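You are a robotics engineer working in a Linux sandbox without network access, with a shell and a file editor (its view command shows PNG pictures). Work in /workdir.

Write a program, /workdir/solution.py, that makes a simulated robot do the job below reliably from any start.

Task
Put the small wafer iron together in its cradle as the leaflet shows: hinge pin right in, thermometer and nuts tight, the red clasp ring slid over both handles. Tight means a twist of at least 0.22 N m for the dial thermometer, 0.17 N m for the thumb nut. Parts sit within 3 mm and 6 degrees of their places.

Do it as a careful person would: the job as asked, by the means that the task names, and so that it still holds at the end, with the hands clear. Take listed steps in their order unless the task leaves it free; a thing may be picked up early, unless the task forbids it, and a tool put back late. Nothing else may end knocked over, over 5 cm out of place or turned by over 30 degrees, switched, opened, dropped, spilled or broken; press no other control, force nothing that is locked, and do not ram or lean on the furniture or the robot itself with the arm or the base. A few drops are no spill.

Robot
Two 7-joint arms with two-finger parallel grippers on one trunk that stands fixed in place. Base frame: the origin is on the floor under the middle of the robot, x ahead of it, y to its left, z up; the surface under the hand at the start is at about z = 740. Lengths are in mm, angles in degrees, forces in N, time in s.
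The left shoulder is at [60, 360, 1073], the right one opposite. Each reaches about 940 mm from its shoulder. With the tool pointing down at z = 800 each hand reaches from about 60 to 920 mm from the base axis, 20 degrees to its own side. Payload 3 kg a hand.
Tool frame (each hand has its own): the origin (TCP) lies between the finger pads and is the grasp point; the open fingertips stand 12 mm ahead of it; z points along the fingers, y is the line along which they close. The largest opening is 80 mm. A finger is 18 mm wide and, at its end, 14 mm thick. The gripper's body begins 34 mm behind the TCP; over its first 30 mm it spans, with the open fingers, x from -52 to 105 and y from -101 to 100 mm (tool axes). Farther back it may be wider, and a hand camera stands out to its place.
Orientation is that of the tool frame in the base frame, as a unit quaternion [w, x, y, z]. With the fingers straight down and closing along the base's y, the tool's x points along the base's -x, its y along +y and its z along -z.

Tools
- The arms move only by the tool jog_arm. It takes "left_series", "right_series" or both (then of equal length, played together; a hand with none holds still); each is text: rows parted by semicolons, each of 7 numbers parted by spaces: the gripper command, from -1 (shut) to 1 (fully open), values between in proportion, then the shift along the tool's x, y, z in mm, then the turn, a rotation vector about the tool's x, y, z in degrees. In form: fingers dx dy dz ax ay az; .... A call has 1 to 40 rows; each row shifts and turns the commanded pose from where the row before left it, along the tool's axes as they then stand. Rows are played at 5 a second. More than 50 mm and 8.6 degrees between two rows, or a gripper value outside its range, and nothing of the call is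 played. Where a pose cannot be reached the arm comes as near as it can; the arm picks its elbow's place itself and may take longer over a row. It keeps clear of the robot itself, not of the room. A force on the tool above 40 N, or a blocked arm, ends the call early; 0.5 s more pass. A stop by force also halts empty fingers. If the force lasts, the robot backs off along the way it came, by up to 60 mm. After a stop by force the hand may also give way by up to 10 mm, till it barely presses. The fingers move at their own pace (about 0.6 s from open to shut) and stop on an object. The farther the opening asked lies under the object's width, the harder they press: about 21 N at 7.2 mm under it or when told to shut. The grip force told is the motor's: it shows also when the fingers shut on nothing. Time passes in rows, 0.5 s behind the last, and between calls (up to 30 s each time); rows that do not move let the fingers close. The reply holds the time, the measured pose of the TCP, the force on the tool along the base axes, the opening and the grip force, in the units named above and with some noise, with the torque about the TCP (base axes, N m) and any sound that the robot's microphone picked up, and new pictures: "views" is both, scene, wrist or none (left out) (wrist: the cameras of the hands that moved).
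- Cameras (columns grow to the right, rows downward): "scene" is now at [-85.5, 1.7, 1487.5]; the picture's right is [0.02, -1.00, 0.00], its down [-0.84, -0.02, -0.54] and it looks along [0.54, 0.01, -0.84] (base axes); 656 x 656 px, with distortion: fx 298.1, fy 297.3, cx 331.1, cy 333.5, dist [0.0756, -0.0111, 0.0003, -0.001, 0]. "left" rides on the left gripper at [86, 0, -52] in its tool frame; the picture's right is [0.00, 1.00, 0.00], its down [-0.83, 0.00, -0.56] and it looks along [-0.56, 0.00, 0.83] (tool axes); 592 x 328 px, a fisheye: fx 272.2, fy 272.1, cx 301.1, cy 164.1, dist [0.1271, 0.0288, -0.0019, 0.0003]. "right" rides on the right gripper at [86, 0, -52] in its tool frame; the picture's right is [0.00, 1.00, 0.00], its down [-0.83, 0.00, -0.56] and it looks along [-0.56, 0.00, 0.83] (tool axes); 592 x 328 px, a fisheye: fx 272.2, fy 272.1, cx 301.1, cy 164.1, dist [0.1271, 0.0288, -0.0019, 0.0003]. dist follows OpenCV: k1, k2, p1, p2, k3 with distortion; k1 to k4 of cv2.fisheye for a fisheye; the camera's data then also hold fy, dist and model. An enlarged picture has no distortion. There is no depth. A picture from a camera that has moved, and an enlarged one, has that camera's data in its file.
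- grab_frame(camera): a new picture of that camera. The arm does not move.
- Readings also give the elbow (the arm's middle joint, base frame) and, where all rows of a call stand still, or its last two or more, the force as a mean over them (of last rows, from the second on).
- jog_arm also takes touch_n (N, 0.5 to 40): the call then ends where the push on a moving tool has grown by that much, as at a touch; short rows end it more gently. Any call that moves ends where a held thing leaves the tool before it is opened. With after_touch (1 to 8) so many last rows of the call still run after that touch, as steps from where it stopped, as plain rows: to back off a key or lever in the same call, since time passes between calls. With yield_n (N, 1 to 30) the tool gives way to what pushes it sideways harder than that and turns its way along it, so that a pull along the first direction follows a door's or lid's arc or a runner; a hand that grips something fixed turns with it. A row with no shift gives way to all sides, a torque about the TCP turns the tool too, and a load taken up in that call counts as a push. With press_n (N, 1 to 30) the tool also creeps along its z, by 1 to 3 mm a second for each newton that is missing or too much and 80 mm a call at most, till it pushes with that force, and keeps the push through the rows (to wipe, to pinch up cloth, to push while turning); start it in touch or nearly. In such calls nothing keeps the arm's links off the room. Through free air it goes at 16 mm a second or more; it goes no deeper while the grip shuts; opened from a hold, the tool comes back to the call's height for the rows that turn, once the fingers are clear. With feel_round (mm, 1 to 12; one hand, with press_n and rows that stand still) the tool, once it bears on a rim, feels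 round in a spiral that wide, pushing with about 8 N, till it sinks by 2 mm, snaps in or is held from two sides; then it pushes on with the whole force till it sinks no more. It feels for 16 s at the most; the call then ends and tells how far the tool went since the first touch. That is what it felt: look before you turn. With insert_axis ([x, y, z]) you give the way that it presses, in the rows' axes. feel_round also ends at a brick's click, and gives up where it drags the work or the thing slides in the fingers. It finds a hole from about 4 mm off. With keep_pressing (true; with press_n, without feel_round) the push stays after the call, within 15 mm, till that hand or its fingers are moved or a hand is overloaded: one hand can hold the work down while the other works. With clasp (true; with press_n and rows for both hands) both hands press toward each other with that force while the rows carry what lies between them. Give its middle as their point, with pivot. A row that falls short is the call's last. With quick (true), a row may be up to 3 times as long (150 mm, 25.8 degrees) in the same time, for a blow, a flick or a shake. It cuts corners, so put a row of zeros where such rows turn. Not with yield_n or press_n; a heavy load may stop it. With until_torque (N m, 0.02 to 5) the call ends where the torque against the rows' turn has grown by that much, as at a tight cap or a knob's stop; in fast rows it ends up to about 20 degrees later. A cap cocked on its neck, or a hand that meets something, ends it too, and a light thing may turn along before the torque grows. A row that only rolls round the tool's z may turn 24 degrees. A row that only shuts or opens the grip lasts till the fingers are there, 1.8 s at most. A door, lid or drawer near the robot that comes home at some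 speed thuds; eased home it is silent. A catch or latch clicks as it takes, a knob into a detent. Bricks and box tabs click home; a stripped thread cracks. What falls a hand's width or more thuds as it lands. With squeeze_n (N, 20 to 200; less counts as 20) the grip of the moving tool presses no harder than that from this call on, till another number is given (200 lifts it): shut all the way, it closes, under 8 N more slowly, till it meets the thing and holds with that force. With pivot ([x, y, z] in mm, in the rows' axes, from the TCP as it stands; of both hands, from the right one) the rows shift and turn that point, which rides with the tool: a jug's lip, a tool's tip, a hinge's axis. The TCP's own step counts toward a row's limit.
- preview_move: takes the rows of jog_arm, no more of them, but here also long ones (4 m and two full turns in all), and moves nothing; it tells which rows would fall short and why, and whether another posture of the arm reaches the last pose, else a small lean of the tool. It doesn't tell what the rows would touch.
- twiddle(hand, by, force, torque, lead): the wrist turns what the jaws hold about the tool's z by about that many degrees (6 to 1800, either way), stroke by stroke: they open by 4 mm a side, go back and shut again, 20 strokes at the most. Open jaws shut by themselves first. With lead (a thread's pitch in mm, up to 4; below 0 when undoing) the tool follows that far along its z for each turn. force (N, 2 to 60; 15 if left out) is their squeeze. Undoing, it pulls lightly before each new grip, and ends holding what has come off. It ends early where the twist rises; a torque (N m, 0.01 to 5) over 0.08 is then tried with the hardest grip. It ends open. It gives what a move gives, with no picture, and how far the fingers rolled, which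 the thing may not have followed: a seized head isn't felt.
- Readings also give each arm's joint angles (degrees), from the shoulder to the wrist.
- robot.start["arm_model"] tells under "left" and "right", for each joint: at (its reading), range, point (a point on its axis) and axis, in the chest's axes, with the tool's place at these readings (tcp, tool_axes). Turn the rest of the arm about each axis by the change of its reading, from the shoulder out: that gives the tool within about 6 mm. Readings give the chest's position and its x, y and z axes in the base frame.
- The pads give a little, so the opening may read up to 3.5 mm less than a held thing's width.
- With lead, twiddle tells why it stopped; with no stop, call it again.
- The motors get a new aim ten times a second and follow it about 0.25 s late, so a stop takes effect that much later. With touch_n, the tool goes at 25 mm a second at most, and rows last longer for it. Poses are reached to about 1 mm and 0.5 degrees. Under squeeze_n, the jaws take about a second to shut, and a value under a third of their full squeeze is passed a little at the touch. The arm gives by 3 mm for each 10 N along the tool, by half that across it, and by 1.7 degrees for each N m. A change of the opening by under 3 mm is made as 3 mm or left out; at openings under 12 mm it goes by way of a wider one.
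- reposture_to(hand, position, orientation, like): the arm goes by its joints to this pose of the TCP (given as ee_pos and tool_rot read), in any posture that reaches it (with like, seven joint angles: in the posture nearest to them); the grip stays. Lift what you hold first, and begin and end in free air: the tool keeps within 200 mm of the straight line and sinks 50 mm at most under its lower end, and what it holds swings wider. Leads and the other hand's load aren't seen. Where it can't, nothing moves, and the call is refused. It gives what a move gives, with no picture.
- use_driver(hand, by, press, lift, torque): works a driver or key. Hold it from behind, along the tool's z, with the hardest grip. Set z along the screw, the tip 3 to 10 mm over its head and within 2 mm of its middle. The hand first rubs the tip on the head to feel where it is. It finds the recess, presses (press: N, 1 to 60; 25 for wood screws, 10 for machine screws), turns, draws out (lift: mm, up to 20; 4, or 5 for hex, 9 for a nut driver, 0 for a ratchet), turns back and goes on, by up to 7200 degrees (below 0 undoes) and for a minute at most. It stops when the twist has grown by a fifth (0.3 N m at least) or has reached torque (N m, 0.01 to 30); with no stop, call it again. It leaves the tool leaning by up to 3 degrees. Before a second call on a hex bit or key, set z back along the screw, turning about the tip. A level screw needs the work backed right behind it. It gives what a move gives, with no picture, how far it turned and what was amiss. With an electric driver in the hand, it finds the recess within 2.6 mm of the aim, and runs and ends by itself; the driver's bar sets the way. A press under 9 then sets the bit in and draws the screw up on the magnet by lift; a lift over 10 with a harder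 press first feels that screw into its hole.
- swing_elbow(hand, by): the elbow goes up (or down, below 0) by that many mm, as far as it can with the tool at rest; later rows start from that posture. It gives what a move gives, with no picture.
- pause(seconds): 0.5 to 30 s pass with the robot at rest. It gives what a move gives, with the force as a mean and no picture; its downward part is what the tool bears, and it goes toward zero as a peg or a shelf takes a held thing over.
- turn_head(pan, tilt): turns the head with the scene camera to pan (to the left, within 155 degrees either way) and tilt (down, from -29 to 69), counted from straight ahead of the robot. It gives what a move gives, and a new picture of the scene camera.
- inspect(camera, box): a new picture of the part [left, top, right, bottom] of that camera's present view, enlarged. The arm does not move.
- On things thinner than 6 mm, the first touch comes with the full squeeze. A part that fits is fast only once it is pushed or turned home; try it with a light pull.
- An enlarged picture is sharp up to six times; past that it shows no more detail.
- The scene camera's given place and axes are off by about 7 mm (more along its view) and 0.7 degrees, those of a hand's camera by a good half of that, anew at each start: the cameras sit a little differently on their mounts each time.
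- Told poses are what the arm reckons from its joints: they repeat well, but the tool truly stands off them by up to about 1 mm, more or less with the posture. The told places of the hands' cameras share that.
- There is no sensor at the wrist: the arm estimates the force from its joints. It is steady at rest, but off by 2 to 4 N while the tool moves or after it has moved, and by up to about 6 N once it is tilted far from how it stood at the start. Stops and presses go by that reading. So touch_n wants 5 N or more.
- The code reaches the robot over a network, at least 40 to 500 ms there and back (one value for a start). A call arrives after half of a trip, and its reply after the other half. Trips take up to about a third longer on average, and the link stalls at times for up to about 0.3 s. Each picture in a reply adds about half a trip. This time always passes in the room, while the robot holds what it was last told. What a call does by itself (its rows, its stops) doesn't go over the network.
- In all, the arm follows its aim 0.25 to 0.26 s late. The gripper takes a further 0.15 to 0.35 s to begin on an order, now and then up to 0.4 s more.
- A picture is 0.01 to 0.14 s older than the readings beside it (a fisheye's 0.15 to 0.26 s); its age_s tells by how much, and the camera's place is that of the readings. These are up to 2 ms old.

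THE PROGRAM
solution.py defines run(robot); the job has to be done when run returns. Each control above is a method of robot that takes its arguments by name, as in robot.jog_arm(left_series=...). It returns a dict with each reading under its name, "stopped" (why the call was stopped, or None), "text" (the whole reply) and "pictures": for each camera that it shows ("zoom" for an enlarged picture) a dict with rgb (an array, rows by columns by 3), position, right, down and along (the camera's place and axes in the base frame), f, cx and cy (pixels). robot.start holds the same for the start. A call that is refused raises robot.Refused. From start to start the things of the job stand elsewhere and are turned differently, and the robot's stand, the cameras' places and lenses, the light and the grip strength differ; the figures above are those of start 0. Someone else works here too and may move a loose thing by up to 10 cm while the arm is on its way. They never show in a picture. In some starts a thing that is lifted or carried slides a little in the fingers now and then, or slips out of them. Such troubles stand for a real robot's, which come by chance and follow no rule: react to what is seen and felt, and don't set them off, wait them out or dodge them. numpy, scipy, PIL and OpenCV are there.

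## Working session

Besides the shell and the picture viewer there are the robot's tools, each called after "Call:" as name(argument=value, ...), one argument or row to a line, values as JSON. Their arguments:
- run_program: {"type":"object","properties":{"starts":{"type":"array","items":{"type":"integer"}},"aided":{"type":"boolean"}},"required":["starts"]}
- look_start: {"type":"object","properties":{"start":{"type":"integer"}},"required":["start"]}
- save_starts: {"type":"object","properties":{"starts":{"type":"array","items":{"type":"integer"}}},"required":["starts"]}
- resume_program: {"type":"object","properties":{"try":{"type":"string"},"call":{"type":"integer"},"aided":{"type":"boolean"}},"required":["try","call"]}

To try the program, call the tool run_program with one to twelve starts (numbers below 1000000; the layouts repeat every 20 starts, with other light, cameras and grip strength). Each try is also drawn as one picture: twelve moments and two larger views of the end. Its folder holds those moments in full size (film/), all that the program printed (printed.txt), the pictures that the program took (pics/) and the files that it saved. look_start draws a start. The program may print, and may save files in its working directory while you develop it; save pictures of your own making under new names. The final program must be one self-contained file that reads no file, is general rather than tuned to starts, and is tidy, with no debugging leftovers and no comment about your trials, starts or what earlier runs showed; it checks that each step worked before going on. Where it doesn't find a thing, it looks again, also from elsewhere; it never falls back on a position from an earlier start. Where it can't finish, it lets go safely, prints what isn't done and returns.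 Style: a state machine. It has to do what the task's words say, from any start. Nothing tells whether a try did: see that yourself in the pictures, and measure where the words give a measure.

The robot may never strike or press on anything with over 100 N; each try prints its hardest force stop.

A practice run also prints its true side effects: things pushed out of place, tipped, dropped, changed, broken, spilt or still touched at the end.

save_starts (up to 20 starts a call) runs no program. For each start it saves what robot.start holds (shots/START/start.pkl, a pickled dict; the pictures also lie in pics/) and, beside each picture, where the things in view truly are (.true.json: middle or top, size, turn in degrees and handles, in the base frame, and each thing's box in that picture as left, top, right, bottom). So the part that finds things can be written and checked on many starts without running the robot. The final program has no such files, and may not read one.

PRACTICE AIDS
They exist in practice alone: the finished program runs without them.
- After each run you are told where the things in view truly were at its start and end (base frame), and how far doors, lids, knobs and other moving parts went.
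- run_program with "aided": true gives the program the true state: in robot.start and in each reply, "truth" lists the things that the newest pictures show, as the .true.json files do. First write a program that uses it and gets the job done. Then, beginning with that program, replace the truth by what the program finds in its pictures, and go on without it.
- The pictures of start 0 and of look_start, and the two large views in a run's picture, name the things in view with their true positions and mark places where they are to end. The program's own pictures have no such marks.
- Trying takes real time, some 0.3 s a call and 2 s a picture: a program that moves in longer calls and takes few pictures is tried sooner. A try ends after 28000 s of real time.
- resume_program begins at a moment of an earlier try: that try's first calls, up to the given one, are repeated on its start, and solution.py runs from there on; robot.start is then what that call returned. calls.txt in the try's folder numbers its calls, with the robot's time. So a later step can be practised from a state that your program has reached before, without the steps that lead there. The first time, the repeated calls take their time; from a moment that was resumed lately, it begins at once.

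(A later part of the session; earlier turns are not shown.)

```bash
cd /workdir; dev/build.sh log.py; cat src/10_geometry.py src/20_shapes.py src/30_models.py
```

```text
"""Puts the small wafer iron together in its cradle, in the order of its leaflet.

Every part has a model of its edges and colours. The head camera finds the parts roughly and the hand cameras
measure them, on the table, in the fingers and on the iron. A state machine (class Job) fetches one part after
the other, feels it home, screws it tight where the leaflet asks for that, and looks whether it sits right.
Lengths are in mm and angles in degrees; poses are 4 x 4 matrices, in the base frame unless said otherwise.
"""
import collections
import contextlib
import functools
import itertools

import cv2
import numpy as np
from scipy.spatial import KDTree
from scipy.spatial.transform import Rotation

TABLE = 740.0
UP = np.array([0.0, 0.0, 1.0])
inv = np.linalg.inv
norm = np.linalg.norm


# ---------------------------------------------------------------- geometry

def unit(v):
    v = np.asarray(v, float)
    return v / np.maximum(norm(v, axis=-1, keepdims=True), 1e-12)


def pose(shift=(0, 0, 0), turn=(0, 0, 0)):
    """A 4 x 4 pose from a shift and a rotation vector in degrees."""
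    T = np.eye(4)
    T[:3, :3] = Rotation.from_rotvec(np.radians(turn)).as_matrix()
    T[:3, 3] = shift
    return T


def frame(origin, x, z):
    """The pose at origin whose z axis is z and whose x axis lies nearest to x."""
    T = pose(origin)
    z = unit(z)
    y = unit(np.cross(z, x))
    T[:3, :3] = np.column_stack([np.cross(y, z), y, z])
    return T


def apply(T, points):
    return np.asarray(points, float) @ T[:3, :3].T + T[:3, 3]


def placed(T, origin):
    """T's orientation at another origin."""
    T = T.copy()
    T[:3, 3] = origin
    return T


def shifted(T, shift):
    return placed(T, T[:3, 3] + shift)


def raised(T, by):
    return shifted(T, by * UP)


def above(T, other):
    """T, raised if need be to the other pose's level."""
    return raised(T, max(0, other[2, 3] - T[2, 3]))


def nudged(T, twist):
    """T shifted and turned about its own origin, both along the parent's axes."""
    return placed(pose(turn=twist[3:]) @ T, T[:3, 3] + twist[:3])


def rotation_of(T):
    return np.degrees(Rotation.from_matrix(T[:3, :3]).as_rotvec())


def angle_between(a, b):
    return np.degrees(np.arccos(np.clip(unit(a) @ unit(b), -1, 1)))


def bearing(v):
    return np.degrees(np.arctan2(v[1], v[0]))


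def heading(degrees):
    return np.array([np.cos(np.radians(degrees)), np.sin(np.radians(degrees)), 0.0])


def wrap(degrees):
    return (degrees + 180) % 360 - 180


def hand_pose(origin, yaw=0.0, lean=0.0):
    """Fingers down. At yaw 0 the camera is on the robot's side; a positive lean lifts it."""
    return pose(origin, (0, 0, yaw)) @ pose(turn=(0, 180 + lean, 0))


def yaw_of(T):
    """A tool's orientation is a yaw and a swing, the tilt that follows it."""
    return np.degrees(np.arctan2(-T[1, 0] - T[0, 1], T[1, 1] - T[0, 0]))


def swing_of(T):
    return rotation_of(inv(hand_pose((0, 0, 0), yaw_of(T))) @ T)


# ---------------------------------------------------------------- shapes

class Shape:
    """Points along a thing's edges, each with its tangent and the normals of the two faces that
    meet there, and the convex solids (as half spaces) that the thing is made of."""

    def __init__(self, points, tangents, faces, creases, solids=()):
        self.points, self.tangents, self.faces, self.creases = points, tangents, faces, creases
        self.solids = list(solids)

    def __add__(self, other):
        return Shape(np.concatenate([self.points, other.points]),
                     np.concatenate([self.tangents, other.tangents]),
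                     np.concatenate([self.faces, other.faces]),
                     np.concatenate([self.creases, other.creases]), self.solids + other.solids)

    def at(self, T):
        R, shift = T[:3, :3], T[:3, 3]
        return Shape(apply(T, self.points), self.tangents @ R.T, self.faces @ R.T, self.creases,
                     [(n @ R.T, d + n @ R.T @ shift) for n, d in self.solids])

    def __radd__(self, zero):
        return self

    def around(self, point, distance):
        """The same solids with only those edges that lie within distance of point."""
        kept = norm(self.points - point, axis=1) < distance
        return Shape(self.points[kept], self.tangents[kept], self.faces[kept], self.creases[kept], self.solids)

    def unseen(self):
        """The same solids, which hide what is behind them, with no edges of their own."""
        return self.around(0, 0)

    def bare(self):
        """The same edges with no solids, so that those inside holes show."""
        return Shape(self.points, self.tangents, self.faces, self.creases)

    def hides(self, points, eye):
        hidden = np.zeros(len(points), bool)
        for normals, offsets in self.solids:
            outside = points @ normals.T - offsets + 0.15
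            rate = (eye - points) @ normals.T
            crossing = -outside / np.where(abs(rate) < 1e-9, 1e-9, rate)
            hidden |= (np.where(rate <= -1e-9, crossing, 0).max(1, initial=0)
                       < np.where(rate > -1e-9, crossing, 1).min(1, initial=1))
        return hidden

    def visible(self, eye, creases=True):
        """Indices of the edge points that show from eye as an outline or, if asked for, a crease."""
        facing = np.einsum('nkj,nj->nk', self.faces, eye - self.points) > 0
        index = np.flatnonzero((facing[:, 0] != facing[:, 1]) | (facing.all(1) & self.creases & creases))
        return index[~self.hides(self.points[index], eye)]


def loft(rings, pitch, creases=()):
    """A convex solid through level rings of corners, sampled about every pitch mm."""
    V = np.array(rings, float)
    W = np.roll(V, -1, 1)
    side = unit(np.cross(W[:-1] - V[:-1] + W[1:] - V[1:], V[1:] - V[:-1]))
    cap = np.broadcast_to(UP, V[:1].shape)
    layers = np.concatenate([-cap, side, cap])
    edges = []
    for k, i in np.ndindex(V.shape[:2]):
        edges.append((V[k, i], W[k, i], layers[k, i], layers[k + 1, i], k in creases))
        if k + 1 < len(V):
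            edges.append((V[k, i], V[k + 1, i], side[k, i - 1], side[k, i], False))
    samples = []
    for a, b, first, second, crease in edges:
        count = max(1, round(norm(b - a) / pitch))
        samples += [(a + (b - a) * (j + 0.5) / count, unit(b - a), (first, second), crease)
                    for j in range(count)]
    normals = np.concatenate([side.reshape(-1, 3), [-UP, UP]])
    offsets = np.r_[(side * V[:-1]).sum(2).ravel(), -V[0, 0, 2], V[-1, 0, 2]]
    return Shape(*map(np.array, zip(*samples)), [(normals, offsets)])


def circle(radius, z, count):
    a = np.arange(count) * 2 * np.pi / count
    return np.column_stack([radius * np.cos(a), radius * np.sin(a), np.full(count, z)])


def lathe(profile, pitch, creases=()):
    """A turned solid from (radius, z) pairs."""
    count = int(np.clip(2 * np.pi * max(r for r, _ in profile) / pitch, 16, 96))
    swell = 1 / np.cos(np.pi / count)
    return loft([circle(r * swell, z, count) for r, z in profile], pitch, creases)


def prism(outline, z0, z1, pitch, creases=()):
    return loft([[(x, y, z) for x, y in outline] for z in (z0, z1)], pitch, creases)


def box(x0, x1, y0, y1, z0, z1, pitch=3.0, creases=()):
    return prism([(x0, y0), (x1, y0), (x1, y1), (x0, y1)], z0, z1, pitch, creases)


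def rounded(x0, x1, half, r):
    corners = [(x1 - r, r - half), (x1 - r, half - r), (x0 + r, half - r), (x0 + r, r - half)]
    return [corner + r * heading(90 * (k - 1) + a)[:2]
            for k, corner in enumerate(corners) for a in (0, 30, 60, 90)]


def marks(corners, pitch, facing=1):
    """A closed line that shows on a level face, such as the mouth of a hole."""
    corners = np.array(corners, float)
    samples = [(a + (b - a) * (j + 0.5) / count, unit(b - a))
               for a, b in zip(corners, np.roll(corners, -1, 0))
               for count in [round(norm(b - a) / pitch)] for j in range(count)]
    return Shape(*map(np.array, zip(*samples)), np.tile(facing * UP, (len(samples), 2, 1)),
                 np.ones(len(samples), bool))


def rim(radius, z, facing=1, count=24):
    return marks(circle(radius / np.cos(np.pi / count), z, count), 2 * np.pi * radius / count, facing)


# ---------------------------------------------------------------- the things of the job

def spins(step):
    return [pose(turn=(0, 0, a)) for a in range(0, 360, step)]


def either_way_up(twins, height):
    return twins + [pose((0, 0, height), (180, 0, 0)) @ twin for twin in twins]


class Part:
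    """A kind of thing: its convex pieces with their colours, the edges that show on it, the turns with which
    it can rest on a level top, and its twins, the poses that map it onto itself. Upright black walls mirror
    the wood, so the shape that shows as painted may be less than the pieces."""

    def __init__(self, name, pieces, edges=None, painted=None, hull=(), rests=((0, 0, 0),), twins=(np.eye(4),)):
        self.name, self.pieces, self.twins = name, pieces, twins
        self.round = len(twins) > 4
        self.rests = [pose(turn=turn) for turn in rests]
        whole = sum(shape for shape, _ in pieces)
        self.edges, self.painted = edges or whole, painted or whole
        self.solid = (whole + edges if edges else whole).unseen()
        self.colours = ' '.join(sorted({colour for _, colour in pieces}))
        self.cloud = np.concatenate([self.edges.points, *hull])
        self.low, self.high = self.cloud.min(0), self.cloud.max(0)
        self.centre = (self.low + self.high) / 2
        self.radius = norm(self.cloud - self.centre, axis=1).max()

    def middle(self, T):
        return apply(T, self.centre)

    def foot(self, T):
        return apply(T, self.cloud)[:, 2].min()

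    def lying(self, orientation, spot):
        """The pose with that orientation in which the part lies on spot."""
        T = shifted(orientation, spot - self.middle(orientation))
        return raised(T, spot[2] - self.foot(T))

    def hulls(self, T):
        return [apply(T, shape.points) for shape, _ in self.pieces]


# The iron's frame has its origin under the middle of the lower half, x along the handles, z up.
# The plate's frame lies the same way under the plate. All other parts have z along their hole or shaft.
CRADLE_HEIGHT = 24.7
BOARD_HEIGHT = 8.0
HINGE = np.array([-94.0, 0.0, 19.9])
STUDS = (145.0, 205.0)


def tongue(half, z0, z1):
    return prism([(234, -half), (259, -half), (265.6, -5.2), (265.6, 5.2), (259, half), (234, half)], z0, z1, 2.5)


def cradle():
    shape = box(-82, 80, -82, 82, -CRADLE_HEIGHT, 0) + box(80, 203, -29, 29, -CRADLE_HEIGHT, 0)
    for a in (45, 135, 225, 315):
        shape += box(72, 83, -15, 15, 0, 9).at(pose(turn=(0, 0, a)))
    return shape + box(163, 193, 14.5, 26, 0, 8) + box(163, 193, -26, -14.5, 0, 8)


def lower_half():
    def black(floor):
        lug = lathe([(7.9, 14), (8.9, 15), (8.9, 21.1), (7.9, 22.1)], 2)
        sleeve = loft([[(x, y, z) for x, y in rounded(119.5 + i, 234.5 - i, 14 - i, 3.2 - i)]
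                       for i, z in [(2.5, 0), (0.7, 0.7), (0, max(floor, 2.5)), (0, 10.2), (0.7, 12), (2.5, 12.7)]
                       if z >= floor], 4)
        return [lathe([(71.6, max(floor, 2.5)), (71.6, 12.6)], 4.5, creases=[1]), sleeve,
                box(-104.3, -66, -22, 22, floor / 2, 7, 2.5), tongue(7.4, max(floor, 3.1), 11.2),
                lug.at(pose(HINGE, (90, 0, 0))), lug.at(pose(HINGE, (-90, 0, 0)))]

    bar = box(66, 120, -11, 11, 6, 9.5)
    return Part('lower half', [(bar, 'pale')] + [(shape, 'black') for shape in black(0)],
                sum(black(0)) + bar + rim(66.8, 12.6, count=48) + cradle().unseen(), sum(black(8)) + bar,
                hull=[cradle().points])


def upper_plate():
    knuckle = lathe([(7, -13), (8, -12), (8, 12), (7, 13)], 2).at(pose((-94, 0, 8.5), (90, 0, 0)))
    black = [lathe([(71.2, 1), (71.2, 11), (69.7, 12.5)], 4.5), box(-87, -66, -12.2, 12.2, 5.5, 12.4, 2.5), knuckle]
    stud = lathe([(2.9, 12.3), (2.9, 49.5), (1.8, 51)], 2)
    pale = [box(70, 234.4, -11, 11, 11.8, 12.3), tongue(7.9, 11.8, 12.3),
            lathe([(11.1, 12.5), (11.1, 31.6), (9.1, 33.7)], 2, creases=[0, 1]),
            lathe([(2.9, 33.7), (2.9, 44), (1.8, 45.5)], 2)] + [stud.at(pose((x, 0, 0))) for x in STUDS]
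    return Part('upper plate', [(shape, 'black') for shape in black] + [(shape, 'pale') for shape in pale],
                hull=[circle(66, 0, 48)])


def hinge_pin():
    shaft, point = lathe([(2.45, 17.9), (2.45, 65.8)], 4), lathe([(2.45, 65.8), (1, 69.9)], 0.4)
    head = lathe([(6.9, 0), (7.85, 1), (7.85, 16.9), (6.9, 17.9)], 2, creases=[0])
    return Part('hinge pin', [(shaft + point, 'pale'), (head, 'brass')], rests=[(0, 90, 0), (0, 96, 0)],
                twins=spins(15))


def heat_cover():
    sheet, hub = lathe([(68.2, 2.5), (68.2, 4)], 5), lathe([(16.2, 8.4), (16.2, 20.8)], 2.5)
    mouth = lathe([(16.2, 8.4), (16.2, 22.4)], 2.5, creases=[1]).bare() + rim(11.45, 22.4, count=32)
    return Part('heat cover', [(sheet, 'pale'), (hub, 'pale')], sheet + hub.unseen() + mouth,
                hull=[circle(16, 0, 24)], twins=spins(15))


def thermometer():
    body = lathe([(21.4, 13), (21.5, 22.3), (20.2, 24)], 2.5, creases=[2]) + lathe([(15.2, 0.5), (15.2, 13)], 2.5)
    return Part('thermometer', [(lathe([(21, 21.3), (20.3, 24)], 2.5), 'pale')], body + rim(18.35, 24, count=40),
                hull=[circle(15, 0, 32)], twins=spins(15))


def spacer():
    body = lathe([(7.8, 0), (8.4, 0.6), (8.4, 9.4), (7.8, 10)], 1.5, creases=[0, 3])
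    return Part('spacer', [(body, 'pale')], body.bare() + rim(3.55, 9) + rim(3.55, 1, -1),
                rests=[(0, 0, 0), (0, 90, 0)], twins=either_way_up(spins(15), 10))


def handle_grip():
    outline = rounded(-53.5, 53.5, 14.8, 8.2)
    holes = sum(rim(3.6, 12.5).at(pose((x, 0, 0))) for x in (-30, 30))
    edges = prism(outline, 0.6, 13.4, 3, creases=[1]).bare() + holes + prism(outline, 0.6, 9, 50).unseen()
    return Part('handle grip', [(prism(outline, 9, 13.4, 3), 'black')], edges, hull=[circle(14, 0, 8)],
                twins=spins(180))


def thumb_nut():
    body = lathe([(10.4, 0), (11.3, 1.4), (11.3, 10.6), (10.4, 12)], 1.8, creases=[0, 3])
    return Part('thumb nut', [(body, 'brass')], body + rim(3.2, 12) + rim(3.2, 0, -1),
                rests=[(0, 0, 0), (0, 90, 0)], twins=either_way_up(spins(15), 12))


def clasp_ring():
    walls = [box(-13.3, 13.3, -11.7, -8.9, -6.65, 6.65), box(-13.3, -10.85, -8.9, 8.9, -6.65, 6.65)]
    mouth = marks([(x, y, 6.65) for x, y in rounded(-10.85, 10.85, 8.9, 0.1)], 1.5)
    outside = box(-13.3, 13.3, -11.7, 11.7, -6.65, 6.65, 1.5, creases=[0, 1]).bare()
    return Part('clasp ring', [(wall.at(T), 'red') for wall in walls for T in spins(180)],
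                outside + mouth + mouth.at(pose(turn=(180, 0, 0))),
                rests=[(0, 0, 0), (0, 90, 0), (90, 0, 0)], twins=either_way_up(spins(180), 0))


def parts_board():
    top = [(x, y, BOARD_HEIGHT) for x in range(-102, 105, 6) for y in range(-72, 75, 6)]
    return Part('parts board', [(box(-105, 105, -75, 75, 0, BOARD_HEIGHT, 4), 'brown')], hull=[top],
                twins=spins(180))


def leaflet():
    """Its frame lies under the middle of the lower edge, with x to the back."""
    slope = pose(turn=(0, 27, 0))
    face = apply(slope, [(0, y, z) for y in range(-210, 211, 12) for z in range(0, 297, 12)])
    stand = [(x, y, z) for x in range(0, 200, 12) for y in (-210, 210) for z in range(0, min(2 * x, 265) + 1, 12)]
    return Part('leaflet', [(box(0, 2, -210, 210, 0, 297, 8).at(slope), 'pale')], hull=[face, stand])


LOWER, PLATE, PIN, COVER, DIAL = lower_half(), upper_plate(), hinge_pin(), heat_cover(), thermometer()
SPACER, GRIP, NUT, RING = spacer(), handle_grip(), thumb_nut(), clasp_ring()
BOARD, LEAFLET = parts_board(), leaflet()
```

```bash
cd /workdir; cat src/40_views.py src/50_arm.py
```

```text
# ---------------------------------------------------------------- pictures

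def log_tones(rgb, floor):
    """Lightness, warmth and redness of a picture."""
    red, green, blue = cv2.split(np.log(cv2.GaussianBlur(rgb.astype(np.float32), (0, 0), 0.8) + floor))
    return cv2.merge([(red + green + blue) / 3, red - blue, red - green])


def wood_tone(rgb):
    """The tone of the table top, which fills much of the picture."""
    tones = log_tones(rgb, 8)[::4, ::4].reshape(-1, 3)
    tones = tones[tones[:, 1] > 0.75 * np.percentile(tones[:, 1], 90)]
    return np.median(tones[tones[:, 0] > np.percentile(tones[:, 0], 30)], 0)


def disc(radius):
    return cv2.getStructuringElement(cv2.MORPH_ELLIPSE, (2 * round(radius) + 1,) * 2)


class View:
    """An enlarged picture and the pose of the camera that took it."""

    def __init__(self, picture, camera, wood, tool=None, focus=1.0):
        self.rgb = picture['rgb']
        self.f = picture['f'] * focus
        self.centre = np.array([picture['cx'], picture['cy']])
        self.camera, self.tool = camera, tool
        self.eye = camera[:3, 3]
        self.tones = log_tones(self.rgb, 30) * np.float32([1, 1.5, 1.5])
        light, warmth, redness = cv2.split(log_tones(self.rgb, 8) - wood)
        red = (redness > 0.45) & (redness > 0.7 * warmth)
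        self.masks = dict(black=(light < -0.75) & (warmth < -0.17), pale=(light >= -0.75) & (warmth < -0.27),
                          brass=(warmth > 0.38) & ~red, red=red,
                          brown=(light < -0.42) & (abs(warmth) < 0.2) & (redness > 0.03 + 0.3 * warmth))

    def mask(self, colours):
        return np.any([self.masks[colour] for colour in colours.split()], 0)

    def pixels(self, points, to_camera):
        q = apply(to_camera, points)
        return q[..., :2] / np.maximum(q[..., 2:], 1.0) * self.f + self.centre

    def project(self, points):
        return self.pixels(points, inv(self.camera))

    def inside(self, pixels, margin=4):
        return ((pixels > margin) & (pixels < len(self.rgb) - 1 - margin)).all(-1)

    def shows(self, part, T, blocked=None):
        """The share of the part that lies within the picture and not where it is blocked."""
        pixels = self.project(apply(T, part.cloud))
        columns, rows = np.int32(pixels[self.inside(pixels)]).T
        return (len(rows) - (0 if blocked is None else blocked[rows, columns].sum())) / len(pixels)

    def on_level(self, pixel, z):
        ray = self.camera[:3, :3] @ np.r_[(pixel - self.centre) / self.f, 1]
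        return self.eye + ray * (z - self.eye[2]) / ray[2]

    def scale_at(self, point):
        return self.f / max(apply(inv(self.camera), point)[2], 1.0)

    def covered(self, clouds, margin):
        """Where the hulls of the point clouds show, widened by margin pixels."""
        mask = np.zeros(self.rgb.shape[:2], np.uint8)
        for cloud in clouds:
            cloud = cloud[apply(inv(self.camera), cloud)[:, 2] > 20]
            if len(cloud):
                cv2.fillConvexPoly(mask, cv2.convexHull(np.int32(self.project(cloud))), 1)
        return cv2.dilate(mask, disc(margin)) > 0

    def outline(self, shape, to_camera, creases=True):
        """The shape's visible edge points: indices, pixels, outward normals and pixels per mm."""
        index = shape.visible(inv(to_camera)[:3, 3], creases)
        index = index[self.inside(self.pixels(shape.points[index], to_camera))]
        points = shape.points[index]
        pixels = self.pixels(points, to_camera)
        normals = unit(self.pixels(points + 0.1 * shape.tangents[index], to_camera) - pixels)[:, ::-1] * [1, -1]
        outward = self.pixels(points + 0.1 * shape.faces[index].sum(1), to_camera) - pixels
        normals[(normals * outward).sum(1) < 0] *= -1
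        return index, pixels, normals, self.f / apply(to_camera, points)[:, 2]

    @staticmethod
    def profiles(image, pixels, normals, steps):
        """The image along each normal, smoothed across it."""
        total = 0
        for aside in (-2, 0, 2):
            xy = (pixels + aside * normals[:, ::-1] * [1, -1])[:, None] + normals[:, None] * steps[:, None]
            total = total + cv2.remap(image, xy.astype(np.float32), None, cv2.INTER_LINEAR,
                                      borderMode=cv2.BORDER_REPLICATE)
        return total / 3

    def edges_near(self, pixels, normals, reach, colours=None):
        """Offset to the likeliest edge along each normal within reach pixels, and its clarity.
        With colours, an edge is where these colours end."""
        steps = np.arange(-int(reach) - 2, int(reach) + 2.1, 0.5)
        if colours:
            mask = cv2.GaussianBlur(self.mask(colours).astype(np.float32), (0, 0), 1.2)
            profile = self.profiles(mask, pixels, normals, steps)
            slope = np.maximum(profile[:, :-4] - profile[:, 4:], 0) / 4
        else:
            profile = self.profiles(self.tones, pixels, normals, steps)
            slope = norm(profile[:, 4:] - profile[:, :-4], axis=2)
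        before, here, after = slope[:, :-2], slope[:, 1:-1], slope[:, 2:]
        steps = steps[3:-3]
        merit = (here >= before) * (here > after) * np.sqrt(here) * np.exp(-1.4 * (steps / reach) ** 2)
        best = np.arange(len(pixels)), merit.argmax(1)
        a, b, c = before[best], here[best], after[best]
        offset = steps[best[1]] + 0.25 * np.clip((a - c) / np.minimum(a - 2 * b + c, -1e-9), -2, 2)
        return offset, np.clip((b - 0.025) / 0.08, 0, 1) * (merit[best] > 0)


def adjust(part, views, to_camera, spread, reach, screens=0):
    """Finds the parameters, each expected within its spread of zero, with which
    to_camera(parameters, view) lays the part on the views: first on the borders of its colours,
    from reach mm away, then on all edges. screens are shapes in the part's frame that hide some of it.
    Gives the parameters with the share of the outline that fits."""
    spread = np.maximum(spread, 1e-4)
    x = np.zeros(len(spread))
    while reach > 0.45:
        shape = screens + (part.painted if reach >= 2 else part.edges)
        gaps, weights, slopes, blur = [], [], [], []
        for view in views:
            index, pixels, normals, scale = view.outline(shape, to_camera(x, view), creases=reach < 2)
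            if len(index) == 0:
                continue
            offset, clarity = view.edges_near(pixels, normals, max(3, reach * np.median(scale)),
                                              part.colours if reach >= 2 else None)
            moved = [view.pixels(shape.points[index], to_camera(x + step, view)) - pixels
                     for step in 0.01 * np.eye(len(x))]
            slopes.append(np.einsum('knj,nj->nk', moved, normals) * 100 / scale[:, None])
            gaps.append(offset / scale)
            weights.append(clarity)
            blur.append(np.maximum(0.3, 1 / scale))
        if not gaps:
            return x, 0.0
        gaps, weights, slopes, blur = map(np.concatenate, (gaps, weights, slopes, blur))
        step = np.zeros(len(x))
        for _ in range(6):
            miss = gaps - slopes @ step
            trust = weights / (1 + (miss / np.maximum(0.3 * reach, 0.5 * blur)) ** 2) / (2 * blur) ** 2
            step = np.linalg.solve(slopes.T @ (slopes * trust[:, None]) + np.diag(spread ** -2),
                                   slopes.T @ (trust * gaps) - x / spread ** 2)
        x += step
        reach *= 0.75
    return x, float(np.mean(weights / (1 + ((gaps - slopes @ step) / blur) ** 4)))


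def refine(part, views, guess, spread, reach=5.0, screens=None):
    """The pose near guess that fits the views, and how well it does. screens are in the base frame.
    The arm's readings err a little, so the views may be shifted a little against each other."""
    def to_camera(x, view):
        slack = np.r_[0, 0, 0, x[6:]].reshape(-1, 3)
        return inv(view.camera) @ shifted(nudged(guess, x[:6]), slack[views.index(view)] - slack.mean(0))

    x, match = adjust(part, views, to_camera, np.r_[spread, [0.3] * 3 * len(views[1:])], reach,
                      screens.unseen().at(inv(guess)) if screens else 0)
    return nudged(guess, x[:6]), match


def examine(part, views, guess, screens):
    """Like refine, for a loose part. A small one may also lie on another side, or lean on something."""
    spread = [8, 8, 5, 12, 12, 12] if part.radius < 40 else [8, 8, 3, 3, 3, 8]
    fits = [refine(part, views, guess, spread, 8, screens)]
    if part.radius < 20:
        middle = part.middle(fits[0][0])
        leaning = [pose(turn=tilt * heading(a)) @ guess for tilt in (25, 50) for a in range(0, 360, 45)]
        fits += [refine(part, views, shifted(way, middle - part.middle(way)), spread, 4, screens)
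                 for way in ways_to_lie(part)[::2] + leaning]
    fits.sort(key=lambda fit: -fit[1])
    return max(fits[:1] + [refine(part, views, T, spread, 1.9, screens) for T, _ in fits[:3]], key=lambda fit: fit[1])


def fit_camera(views, iron):
    """The hand camera's mount and focal scale, and the iron's pose, from views of the lower half."""
    def to_camera(x, view):
        slack = x[13:].reshape(-1, 3)[views.index(view)]
        camera = shifted(view.tool, slack) @ MOUNT @ pose(x[6:9], x[9:12])
        return np.diag([1 + x[12] / 100] * 2 + [1, 1]) @ inv(camera) @ nudged(iron, x[:6])

    spread = [20, 20, 0.7, 0.1, 0.1, 4] + [4, 4, 7] + [0.4] * 3 + [0.7] + [0.3] * 3 * len(views)
    x, match = adjust(LOWER, views, to_camera, spread, 25)
    return MOUNT @ pose(x[6:9], x[9:12]), 1 + x[12] / 100, nudged(iron, x[:6]), match


def likeness(part, view, unknown, poses, play):
    """Shifts each pose over its level, by about play mm at most, till the part's colours overlap the view's
    best; pixels that are unknown do not count. Gives the best overlap and its pose."""
    middle = np.mean([part.middle(T) for T in poses], 0)
    half = 24 if part.radius < 100 else 56
    zoom = half / (1.2 * part.radius * view.scale_at(middle))
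    warp = np.column_stack([zoom * np.eye(2), 1.8 * half - zoom * view.project(middle)])

    def patch(mask):
        return cv2.warpAffine(np.float32(mask), warp, (int(3.6 * half),) * 2)

    def overlap(image, stencil):
        return cv2.matchTemplate(image, np.float32(stencil), cv2.TM_CCORR)

    colours = part.colours.split()
    known, seen = patch(~unknown), [patch(view.masks[colour] & ~unknown) for colour in colours]
    clutter = patch(view.mask('black pale ' + part.colours) & ~unknown)
    best = 0.0, poses[0]
    for T in poses:
        paint = np.zeros((2 * half, 2 * half), np.uint8)
        for shape, colour in part.pieces:
            corners = (view.project(apply(T, shape.points)) - view.project(part.middle(T))) * zoom + half
            cv2.fillConvexPoly(paint, cv2.convexHull(np.int32(corners * 8)), 1 + colours.index(colour), shift=3)
        around = (cv2.dilate(paint, disc(4)) > 0) & (cv2.dilate(paint, disc(1)) == 0)
        hits = sum(overlap(image, paint == k + 1) for k, image in enumerate(seen))
        filled = hits / np.maximum(overlap(known, paint > 0), 0.5 * np.count_nonzero(paint))
        spilt = overlap(clutter, around) / np.maximum(overlap(known, around), 1)
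        start = zoom * view.project(part.middle(T)) + warp[:, 2] - half
        allowed = cv2.circle(np.zeros(filled.shape, np.uint8), np.int32(start.round()).tolist(),
                             round(play * half / 1.2 / part.radius), 1, -1)
        _, score, _, corner = cv2.minMaxLoc(filled * (1 - spilt) * allowed)
        if score > best[0]:
            pixel = (np.add(corner, half) - warp[:, 2]) / zoom
            best = score, shifted(T, view.on_level(pixel, part.middle(T)[2]) - part.middle(T))
    return best


def ways_to_lie(part):
    """Orientations that cover how the part may lie on a level top."""
    step = 15 if part.radius < 70 else 4
    span = 360 if len(part.twins) in (1, 24) else 180
    return [pose(turn=(0, 0, yaw)) @ rest for rest in part.rests
            for yaw in range(0, 1 if part.round and rest[2, 2] > 0.99 else span, step)]


def spot(part, view, unknown, level_at):
    """The places in the view where the part seems to lie, best first, each with its likeness."""
    scale = view.scale_at(view.on_level(view.centre, TABLE))
    shape, colour = max(part.pieces, key=lambda piece: np.prod(np.ptp(piece[0].points, axis=0) + 2))
    sides = np.sort(np.ptp(shape.points, axis=0))
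    mask = np.uint8(view.masks[colour] & ~unknown)
    if part.radius < 40:
        mask = cv2.morphologyEx(mask, cv2.MORPH_TOPHAT, np.ones((round(2.6 * part.radius * scale) | 1,) * 2))
    mask = cv2.morphologyEx(mask, cv2.MORPH_OPEN, disc(max(1, 0.8 * scale)))
    _, _, stats, centroids = cv2.connectedComponentsWithStats(mask)
    found = []
    for area, centroid in zip(stats[1:, 4], centroids[1:]):
        point = view.on_level(centroid, TABLE + 10)
        if 0.15 < area / view.scale_at(point) ** 2 / (sides[1] * sides[2]) < 3 and 150 < point[0] < 1100:
            level = level_at(point)
            seed = (shape.points.min(0) + shape.points.max(0)) / 2
            poses = [part.lying(T, np.r_[0, 0, level]) for T in ways_to_lie(part)]
            poses = [shifted(T, view.on_level(centroid, apply(T, seed)[2]) - apply(T, seed)) for T in poses]
            found.append(likeness(part, view, unknown, poses, 25))
    return sorted(found, key=lambda entry: -entry[0])


def track(part, view, centred, last, screens):
    """Like refine, for a half of the iron, which is mostly hidden. It may have slid and swung within its
    play round the pose centred, but is most likely where it was last."""
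    shape = screens.unseen() + part.edges.at(last)
    index, _, normals, scale = view.outline(shape, inv(view.camera))
    if len(index) < 20:
        return last, 0.0
    points, across = apply(inv(last), shape.points[index]), np.array([-0.6, 0.6]) * np.median(scale)

    def contrast(x, y, swing):
        T = centred @ pose(HINGE + (x, y, 0), (0, 0, np.degrees(swing / 300))) @ pose(-HINGE)
        moved = apply(T, points)
        sides = view.profiles(view.tones, view.project(moved), normals, across)
        likely = 1 - norm(moved - shape.points[index], axis=1).mean() / 150
        return np.minimum(norm(sides[:, 0] - sides[:, 1], axis=1), 0.25).mean() * likely, T

    most = 8 if part.name == LOWER.name else 16
    shifts = itertools.product(range(-3, 4), range(-4, 5), range(-most, most + 1))
    best = max(itertools.starmap(contrast, shifts), key=lambda entry: entry[0])[1]
    return refine(part, [view], best, [1, 1, 0.5, 0.1, 0.1, 0.3], 1.5, screens)


# ---------------------------------------------------------------- arms and cameras

class Trouble(Exception):
    """The step in hand did not work out; the state machine decides what follows."""


class Blocked(Trouble):
    """An arm did not get to the pose that it was sent to."""

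    def __init__(self, arm, goal, why):
        super().__init__(f'the {arm.side} arm did not get through: {why}')
        arm.mishaps.append(goal)


MOUNT = frame((86.4, 0, -52.1), (0, 1, 0), (-0.5622, 0, 0.827))


def camera_pose(picture):
    return frame(picture['position'], picture['right'], picture['along'])


def enlarge(robot, name, lens, camera, point, span):
    """An enlarged picture about span mm wide around point."""
    x, y, depth = apply(inv(camera), point)
    ends = np.array([[x - span / 2, y], [x + span / 2, y]]) / max(depth, 20)
    radius = norm(ends, axis=1, keepdims=True) + 1e-9
    bent = np.arctan(radius) if lens.get('model') == 'fisheye' else radius
    k1, k2 = lens.get('dist', (0, 0))[:2]
    ends *= bent * (1 + k1 * bent ** 2 + k2 * bent ** 4) / radius
    (left, v0), (right, v1) = ends * lens['f'] + [lens['cx'], lens['cy']]
    rows, columns = lens['rgb'].shape[:2]
    left = int(np.clip(left, 0, columns - 40))
    right = int(np.clip(right, left + 40, columns))
    middle = int(np.clip((v0 + v1) / 2, 8, rows - 8))
    return robot.inspect(camera=name, box=[left, middle - 8, right, middle + 8])['pictures']['zoom']


class Head:
    """The scene camera, turned to the table."""

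    def __init__(self, robot):
        self.robot = robot
        self.lens = robot.turn_head(pan=0, tilt=48)['pictures']['scene']
        self.correction, self.wood = np.eye(4), None

    def look(self, point, span):
        picture = enlarge(self.robot, 'scene', self.lens, camera_pose(self.lens), point, span)
        if self.wood is None:
            self.wood = wood_tone(picture['rgb'])
        return View(picture, self.correction @ camera_pose(picture), self.wood)

    def align(self, seen, iron):
        """Learns how the camera sits from the lower half, which seemed to be at seen and is at iron."""
        self.wood = None
        view = self.look(apply(seen, (80, 0, 0)), 560)
        guess = shifted(view.camera, (iron - seen)[:3, 3])
        twist, _ = adjust(LOWER, [view], lambda x, _: inv(nudged(guess, x)) @ iron, [9, 9, 9, 0.7, 0.7, 0.7], 14)
        self.correction = nudged(guess, twist) @ inv(view.camera)


class Arm:
    """One arm with its gripper and camera. It keeps track of the commanded pose, from which rows count."""

    def __init__(self, robot, side):
        self.robot, self.side = robot, side
        self.sign = 1 if side == 'left' else -1
        self.shoulder = np.array([60.0, 360.0 * self.sign, 1073.0])
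        self.lens = robot.start['pictures'][side]
        self.mount, self.focus, self.wood = MOUNT, 1.0, None
        self.home = hand_pose((300, 700 * self.sign, 1050))
        self.mishaps = []   # tool poses at which something has gone wrong
        self.read(robot.start)
        self.aim, self.opening, self.easy = self.tcp, self.width, self.joints

    def read(self, reply):
        w, x, y, z = reply[self.side + '_tool_rot']
        self.tcp = pose(reply[self.side + '_ee_pos'], Rotation.from_quat([x, y, z, w]).as_rotvec(degrees=True))
        self.width, self.joints = reply[self.side + '_width'], list(reply[self.side + '_joint angles'])
        return reply

    def twist_at(self, T):
        """The yaw of T counted from the middle of the wrist's range, and that middle."""
        middle = bearing(T[:3, 3] - self.shoulder) - 45 * self.sign
        return wrap(yaw_of(T) - middle), middle

    def stretch(self, T):
        """How far the wrist has to be from the shoulder for the tool to stand at T."""
        flange = apply(T, (0, 0, -207)) - self.shoulder
        along = flange @ T[:3, 2]
        return np.hypot(norm(flange - along * T[:3, 2]) - 88, along)

    def reaches(self, T):
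        return 195 < self.stretch(T) < 700 and abs(self.twist_at(T)[0]) < 148

    def mishaps_near(self, T):
        return sum(max(0, 1 - norm(rotation_of(inv(other) @ T)) / 40) for other in self.mishaps
                   if norm((other - T)[:3, 3]) < 25)

    def unease(self, T):
        """What speaks against standing at T: a wrist near its end, a stretched arm, mishaps near it."""
        return abs(self.twist_at(T)[0]) / 100 + max(0, self.stretch(T) - 660) / 20 + 2.5 * self.mishaps_near(T)

    def wound_up(self):
        """The first and third joint can run toward their ends, against each other, as the upper arm passes upright."""
        return max(abs(self.joints[0]), abs(self.joints[2])) > 115

    def unwind(self):
        """Takes an easy posture again, with the tool at home."""
        x, y, z, w = Rotation.from_matrix(self.home[:3, :3]).as_quat().tolist()
        self.robot.reposture_to(hand=self.side, position=self.home[:3, 3].tolist(), orientation=[w, x, y, z],
                                like=self.easy)
        self.rest()

    def way(self, start, goal, step, turn):
        """Poses from start to goal that keep the wrist within its range."""
        yaws = [sum(self.twist_at(T)) for T in (start, goal)]
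        swings = [swing_of(T) for T in (start, goal)]
        shift = goal[:3, 3] - start[:3, 3]
        degrees = np.hypot(yaws[1] - yaws[0], norm(swings[1] - swings[0])) * 1.1
        count = int(np.ceil(max(norm(shift) / step, degrees / turn, 1)))
        return [hand_pose(start[:3, 3] + s * shift, yaws[0] + s * (yaws[1] - yaws[0]))
                @ pose(turn=swings[0] + s * (swings[1] - swings[0]))
                for s in np.arange(1, count + 1) / count]

    def play(self, poses, **options):
        """Runs through the poses. Gives why that was stopped, or None."""
        for first in range(0, len(poses), 40):
            part = poses[first:first + 40]
            steps = [inv(a) @ b for a, b in zip([self.aim] + part, part)]
            rows = '; '.join(' '.join(f'{v:.4f}' for v in (self.opening / 40 - 1, *S[:3, 3], *rotation_of(S)))
                             for S in steps)
            reply = self.read(self.robot.jog_arm(**{self.side + '_series': rows}, **options))
            stopped = reply['stopped'] or ('out of reach' if 'out of reach' in reply['text'] else None)
            self.aim = self.tcp if stopped or 'press_n' in options else part[-1]
            if stopped:
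                return stopped
        return None

    def move(self, *goals, step=40.0, turn=8.0):
        """Moves through free air by way of the goals and settles at the last."""
        poses = []
        for start, goal in zip((self.aim,) + goals, goals):
            poses += self.way(start, goal, step, turn)
        stopped = self.play(poses + poses[-1:])
        if not stopped and norm((self.tcp - self.aim)[:3, 3]) > 2.5:
            self.read(self.robot.pause(seconds=0.5))
        self.aim = placed(self.aim, self.tcp[:3, 3])
        if stopped and 'left the tool' in stopped:
            raise Trouble('the part has slipped out of the fingers')
        if stopped or norm((self.tcp - goals[-1])[:3, 3]) > 8:
            raise Blocked(self, goals[-1], stopped or 'it fell short')

    def feel(self, goal, force, step=1.5):
        """Creeps toward goal until a touch. Gives how many mm were left to go."""
        along = unit(goal[:3, 3] - self.aim[:3, 3])
        stopped = self.play(self.way(self.aim, goal, step, 2.0), touch_n=force)
        left = (goal[:3, 3] - self.tcp[:3, 3]) @ along
        if stopped and 'line' in stopped:
            self.aim = shifted(goal, -left * along)
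        elif not stopped and left > 1.2:
            self.play([shifted(goal, -left * along)])
        return left

    def settle(self, goal, along):
        """Works off what friction leaves of the way to goal, across a direction."""
        for _ in range(5):
            miss = self.tcp[:3, 3] - goal[:3, 3]
            if norm(np.cross(miss, along)) < 0.35:
                break
            self.aim = shifted(goal, 0.7 * (miss - (miss @ along) * along))
            self.play([shifted(goal, -2 * along), goal, goal])
        self.aim = goal

    def rest(self):
        """Waits a moment and goes on from where the tool then is."""
        self.read(self.robot.pause(seconds=0.5))
        self.aim = self.tcp

    def set_opening(self, width):
        self.opening = float(np.clip(width, 0, 80))
        self.play([self.aim])

    def screw(self, turns, torque):
        """Screws down what is between the fingers. Gives the turns rolled and why that ended early, or None."""
        reply = self.read(self.robot.twiddle(hand=self.side, by=min(round(360 * turns), 1800), lead=1.0, torque=torque))
        self.aim, self.opening = self.tcp, self.width
        return abs(reply['fingers rolled']) / 360, reply['stopped']

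    def look(self, point, span):
        picture = enlarge(self.robot, self.side, self.lens, self.tcp @ self.mount, point, span)
        tool = placed(camera_pose(picture) @ inv(MOUNT), self.tcp[:3, 3])
        if self.wood is None:
            self.wood = wood_tone(picture['rgb'])
        return View(picture, tool @ self.mount, self.wood, tool, self.focus)


def viewpoint(point, distance, yaw=0.0, slant=30.0, lean=0.0):
    """The tool pose from which the hand camera sees point at a distance, slant degrees off the tool's axis."""
    sight = MOUNT[:3, 3] + distance * np.array([-np.sin(np.radians(slant)), 0, np.cos(np.radians(slant))])
    return hand_pose(point, yaw, lean) @ pose(-sight)
```

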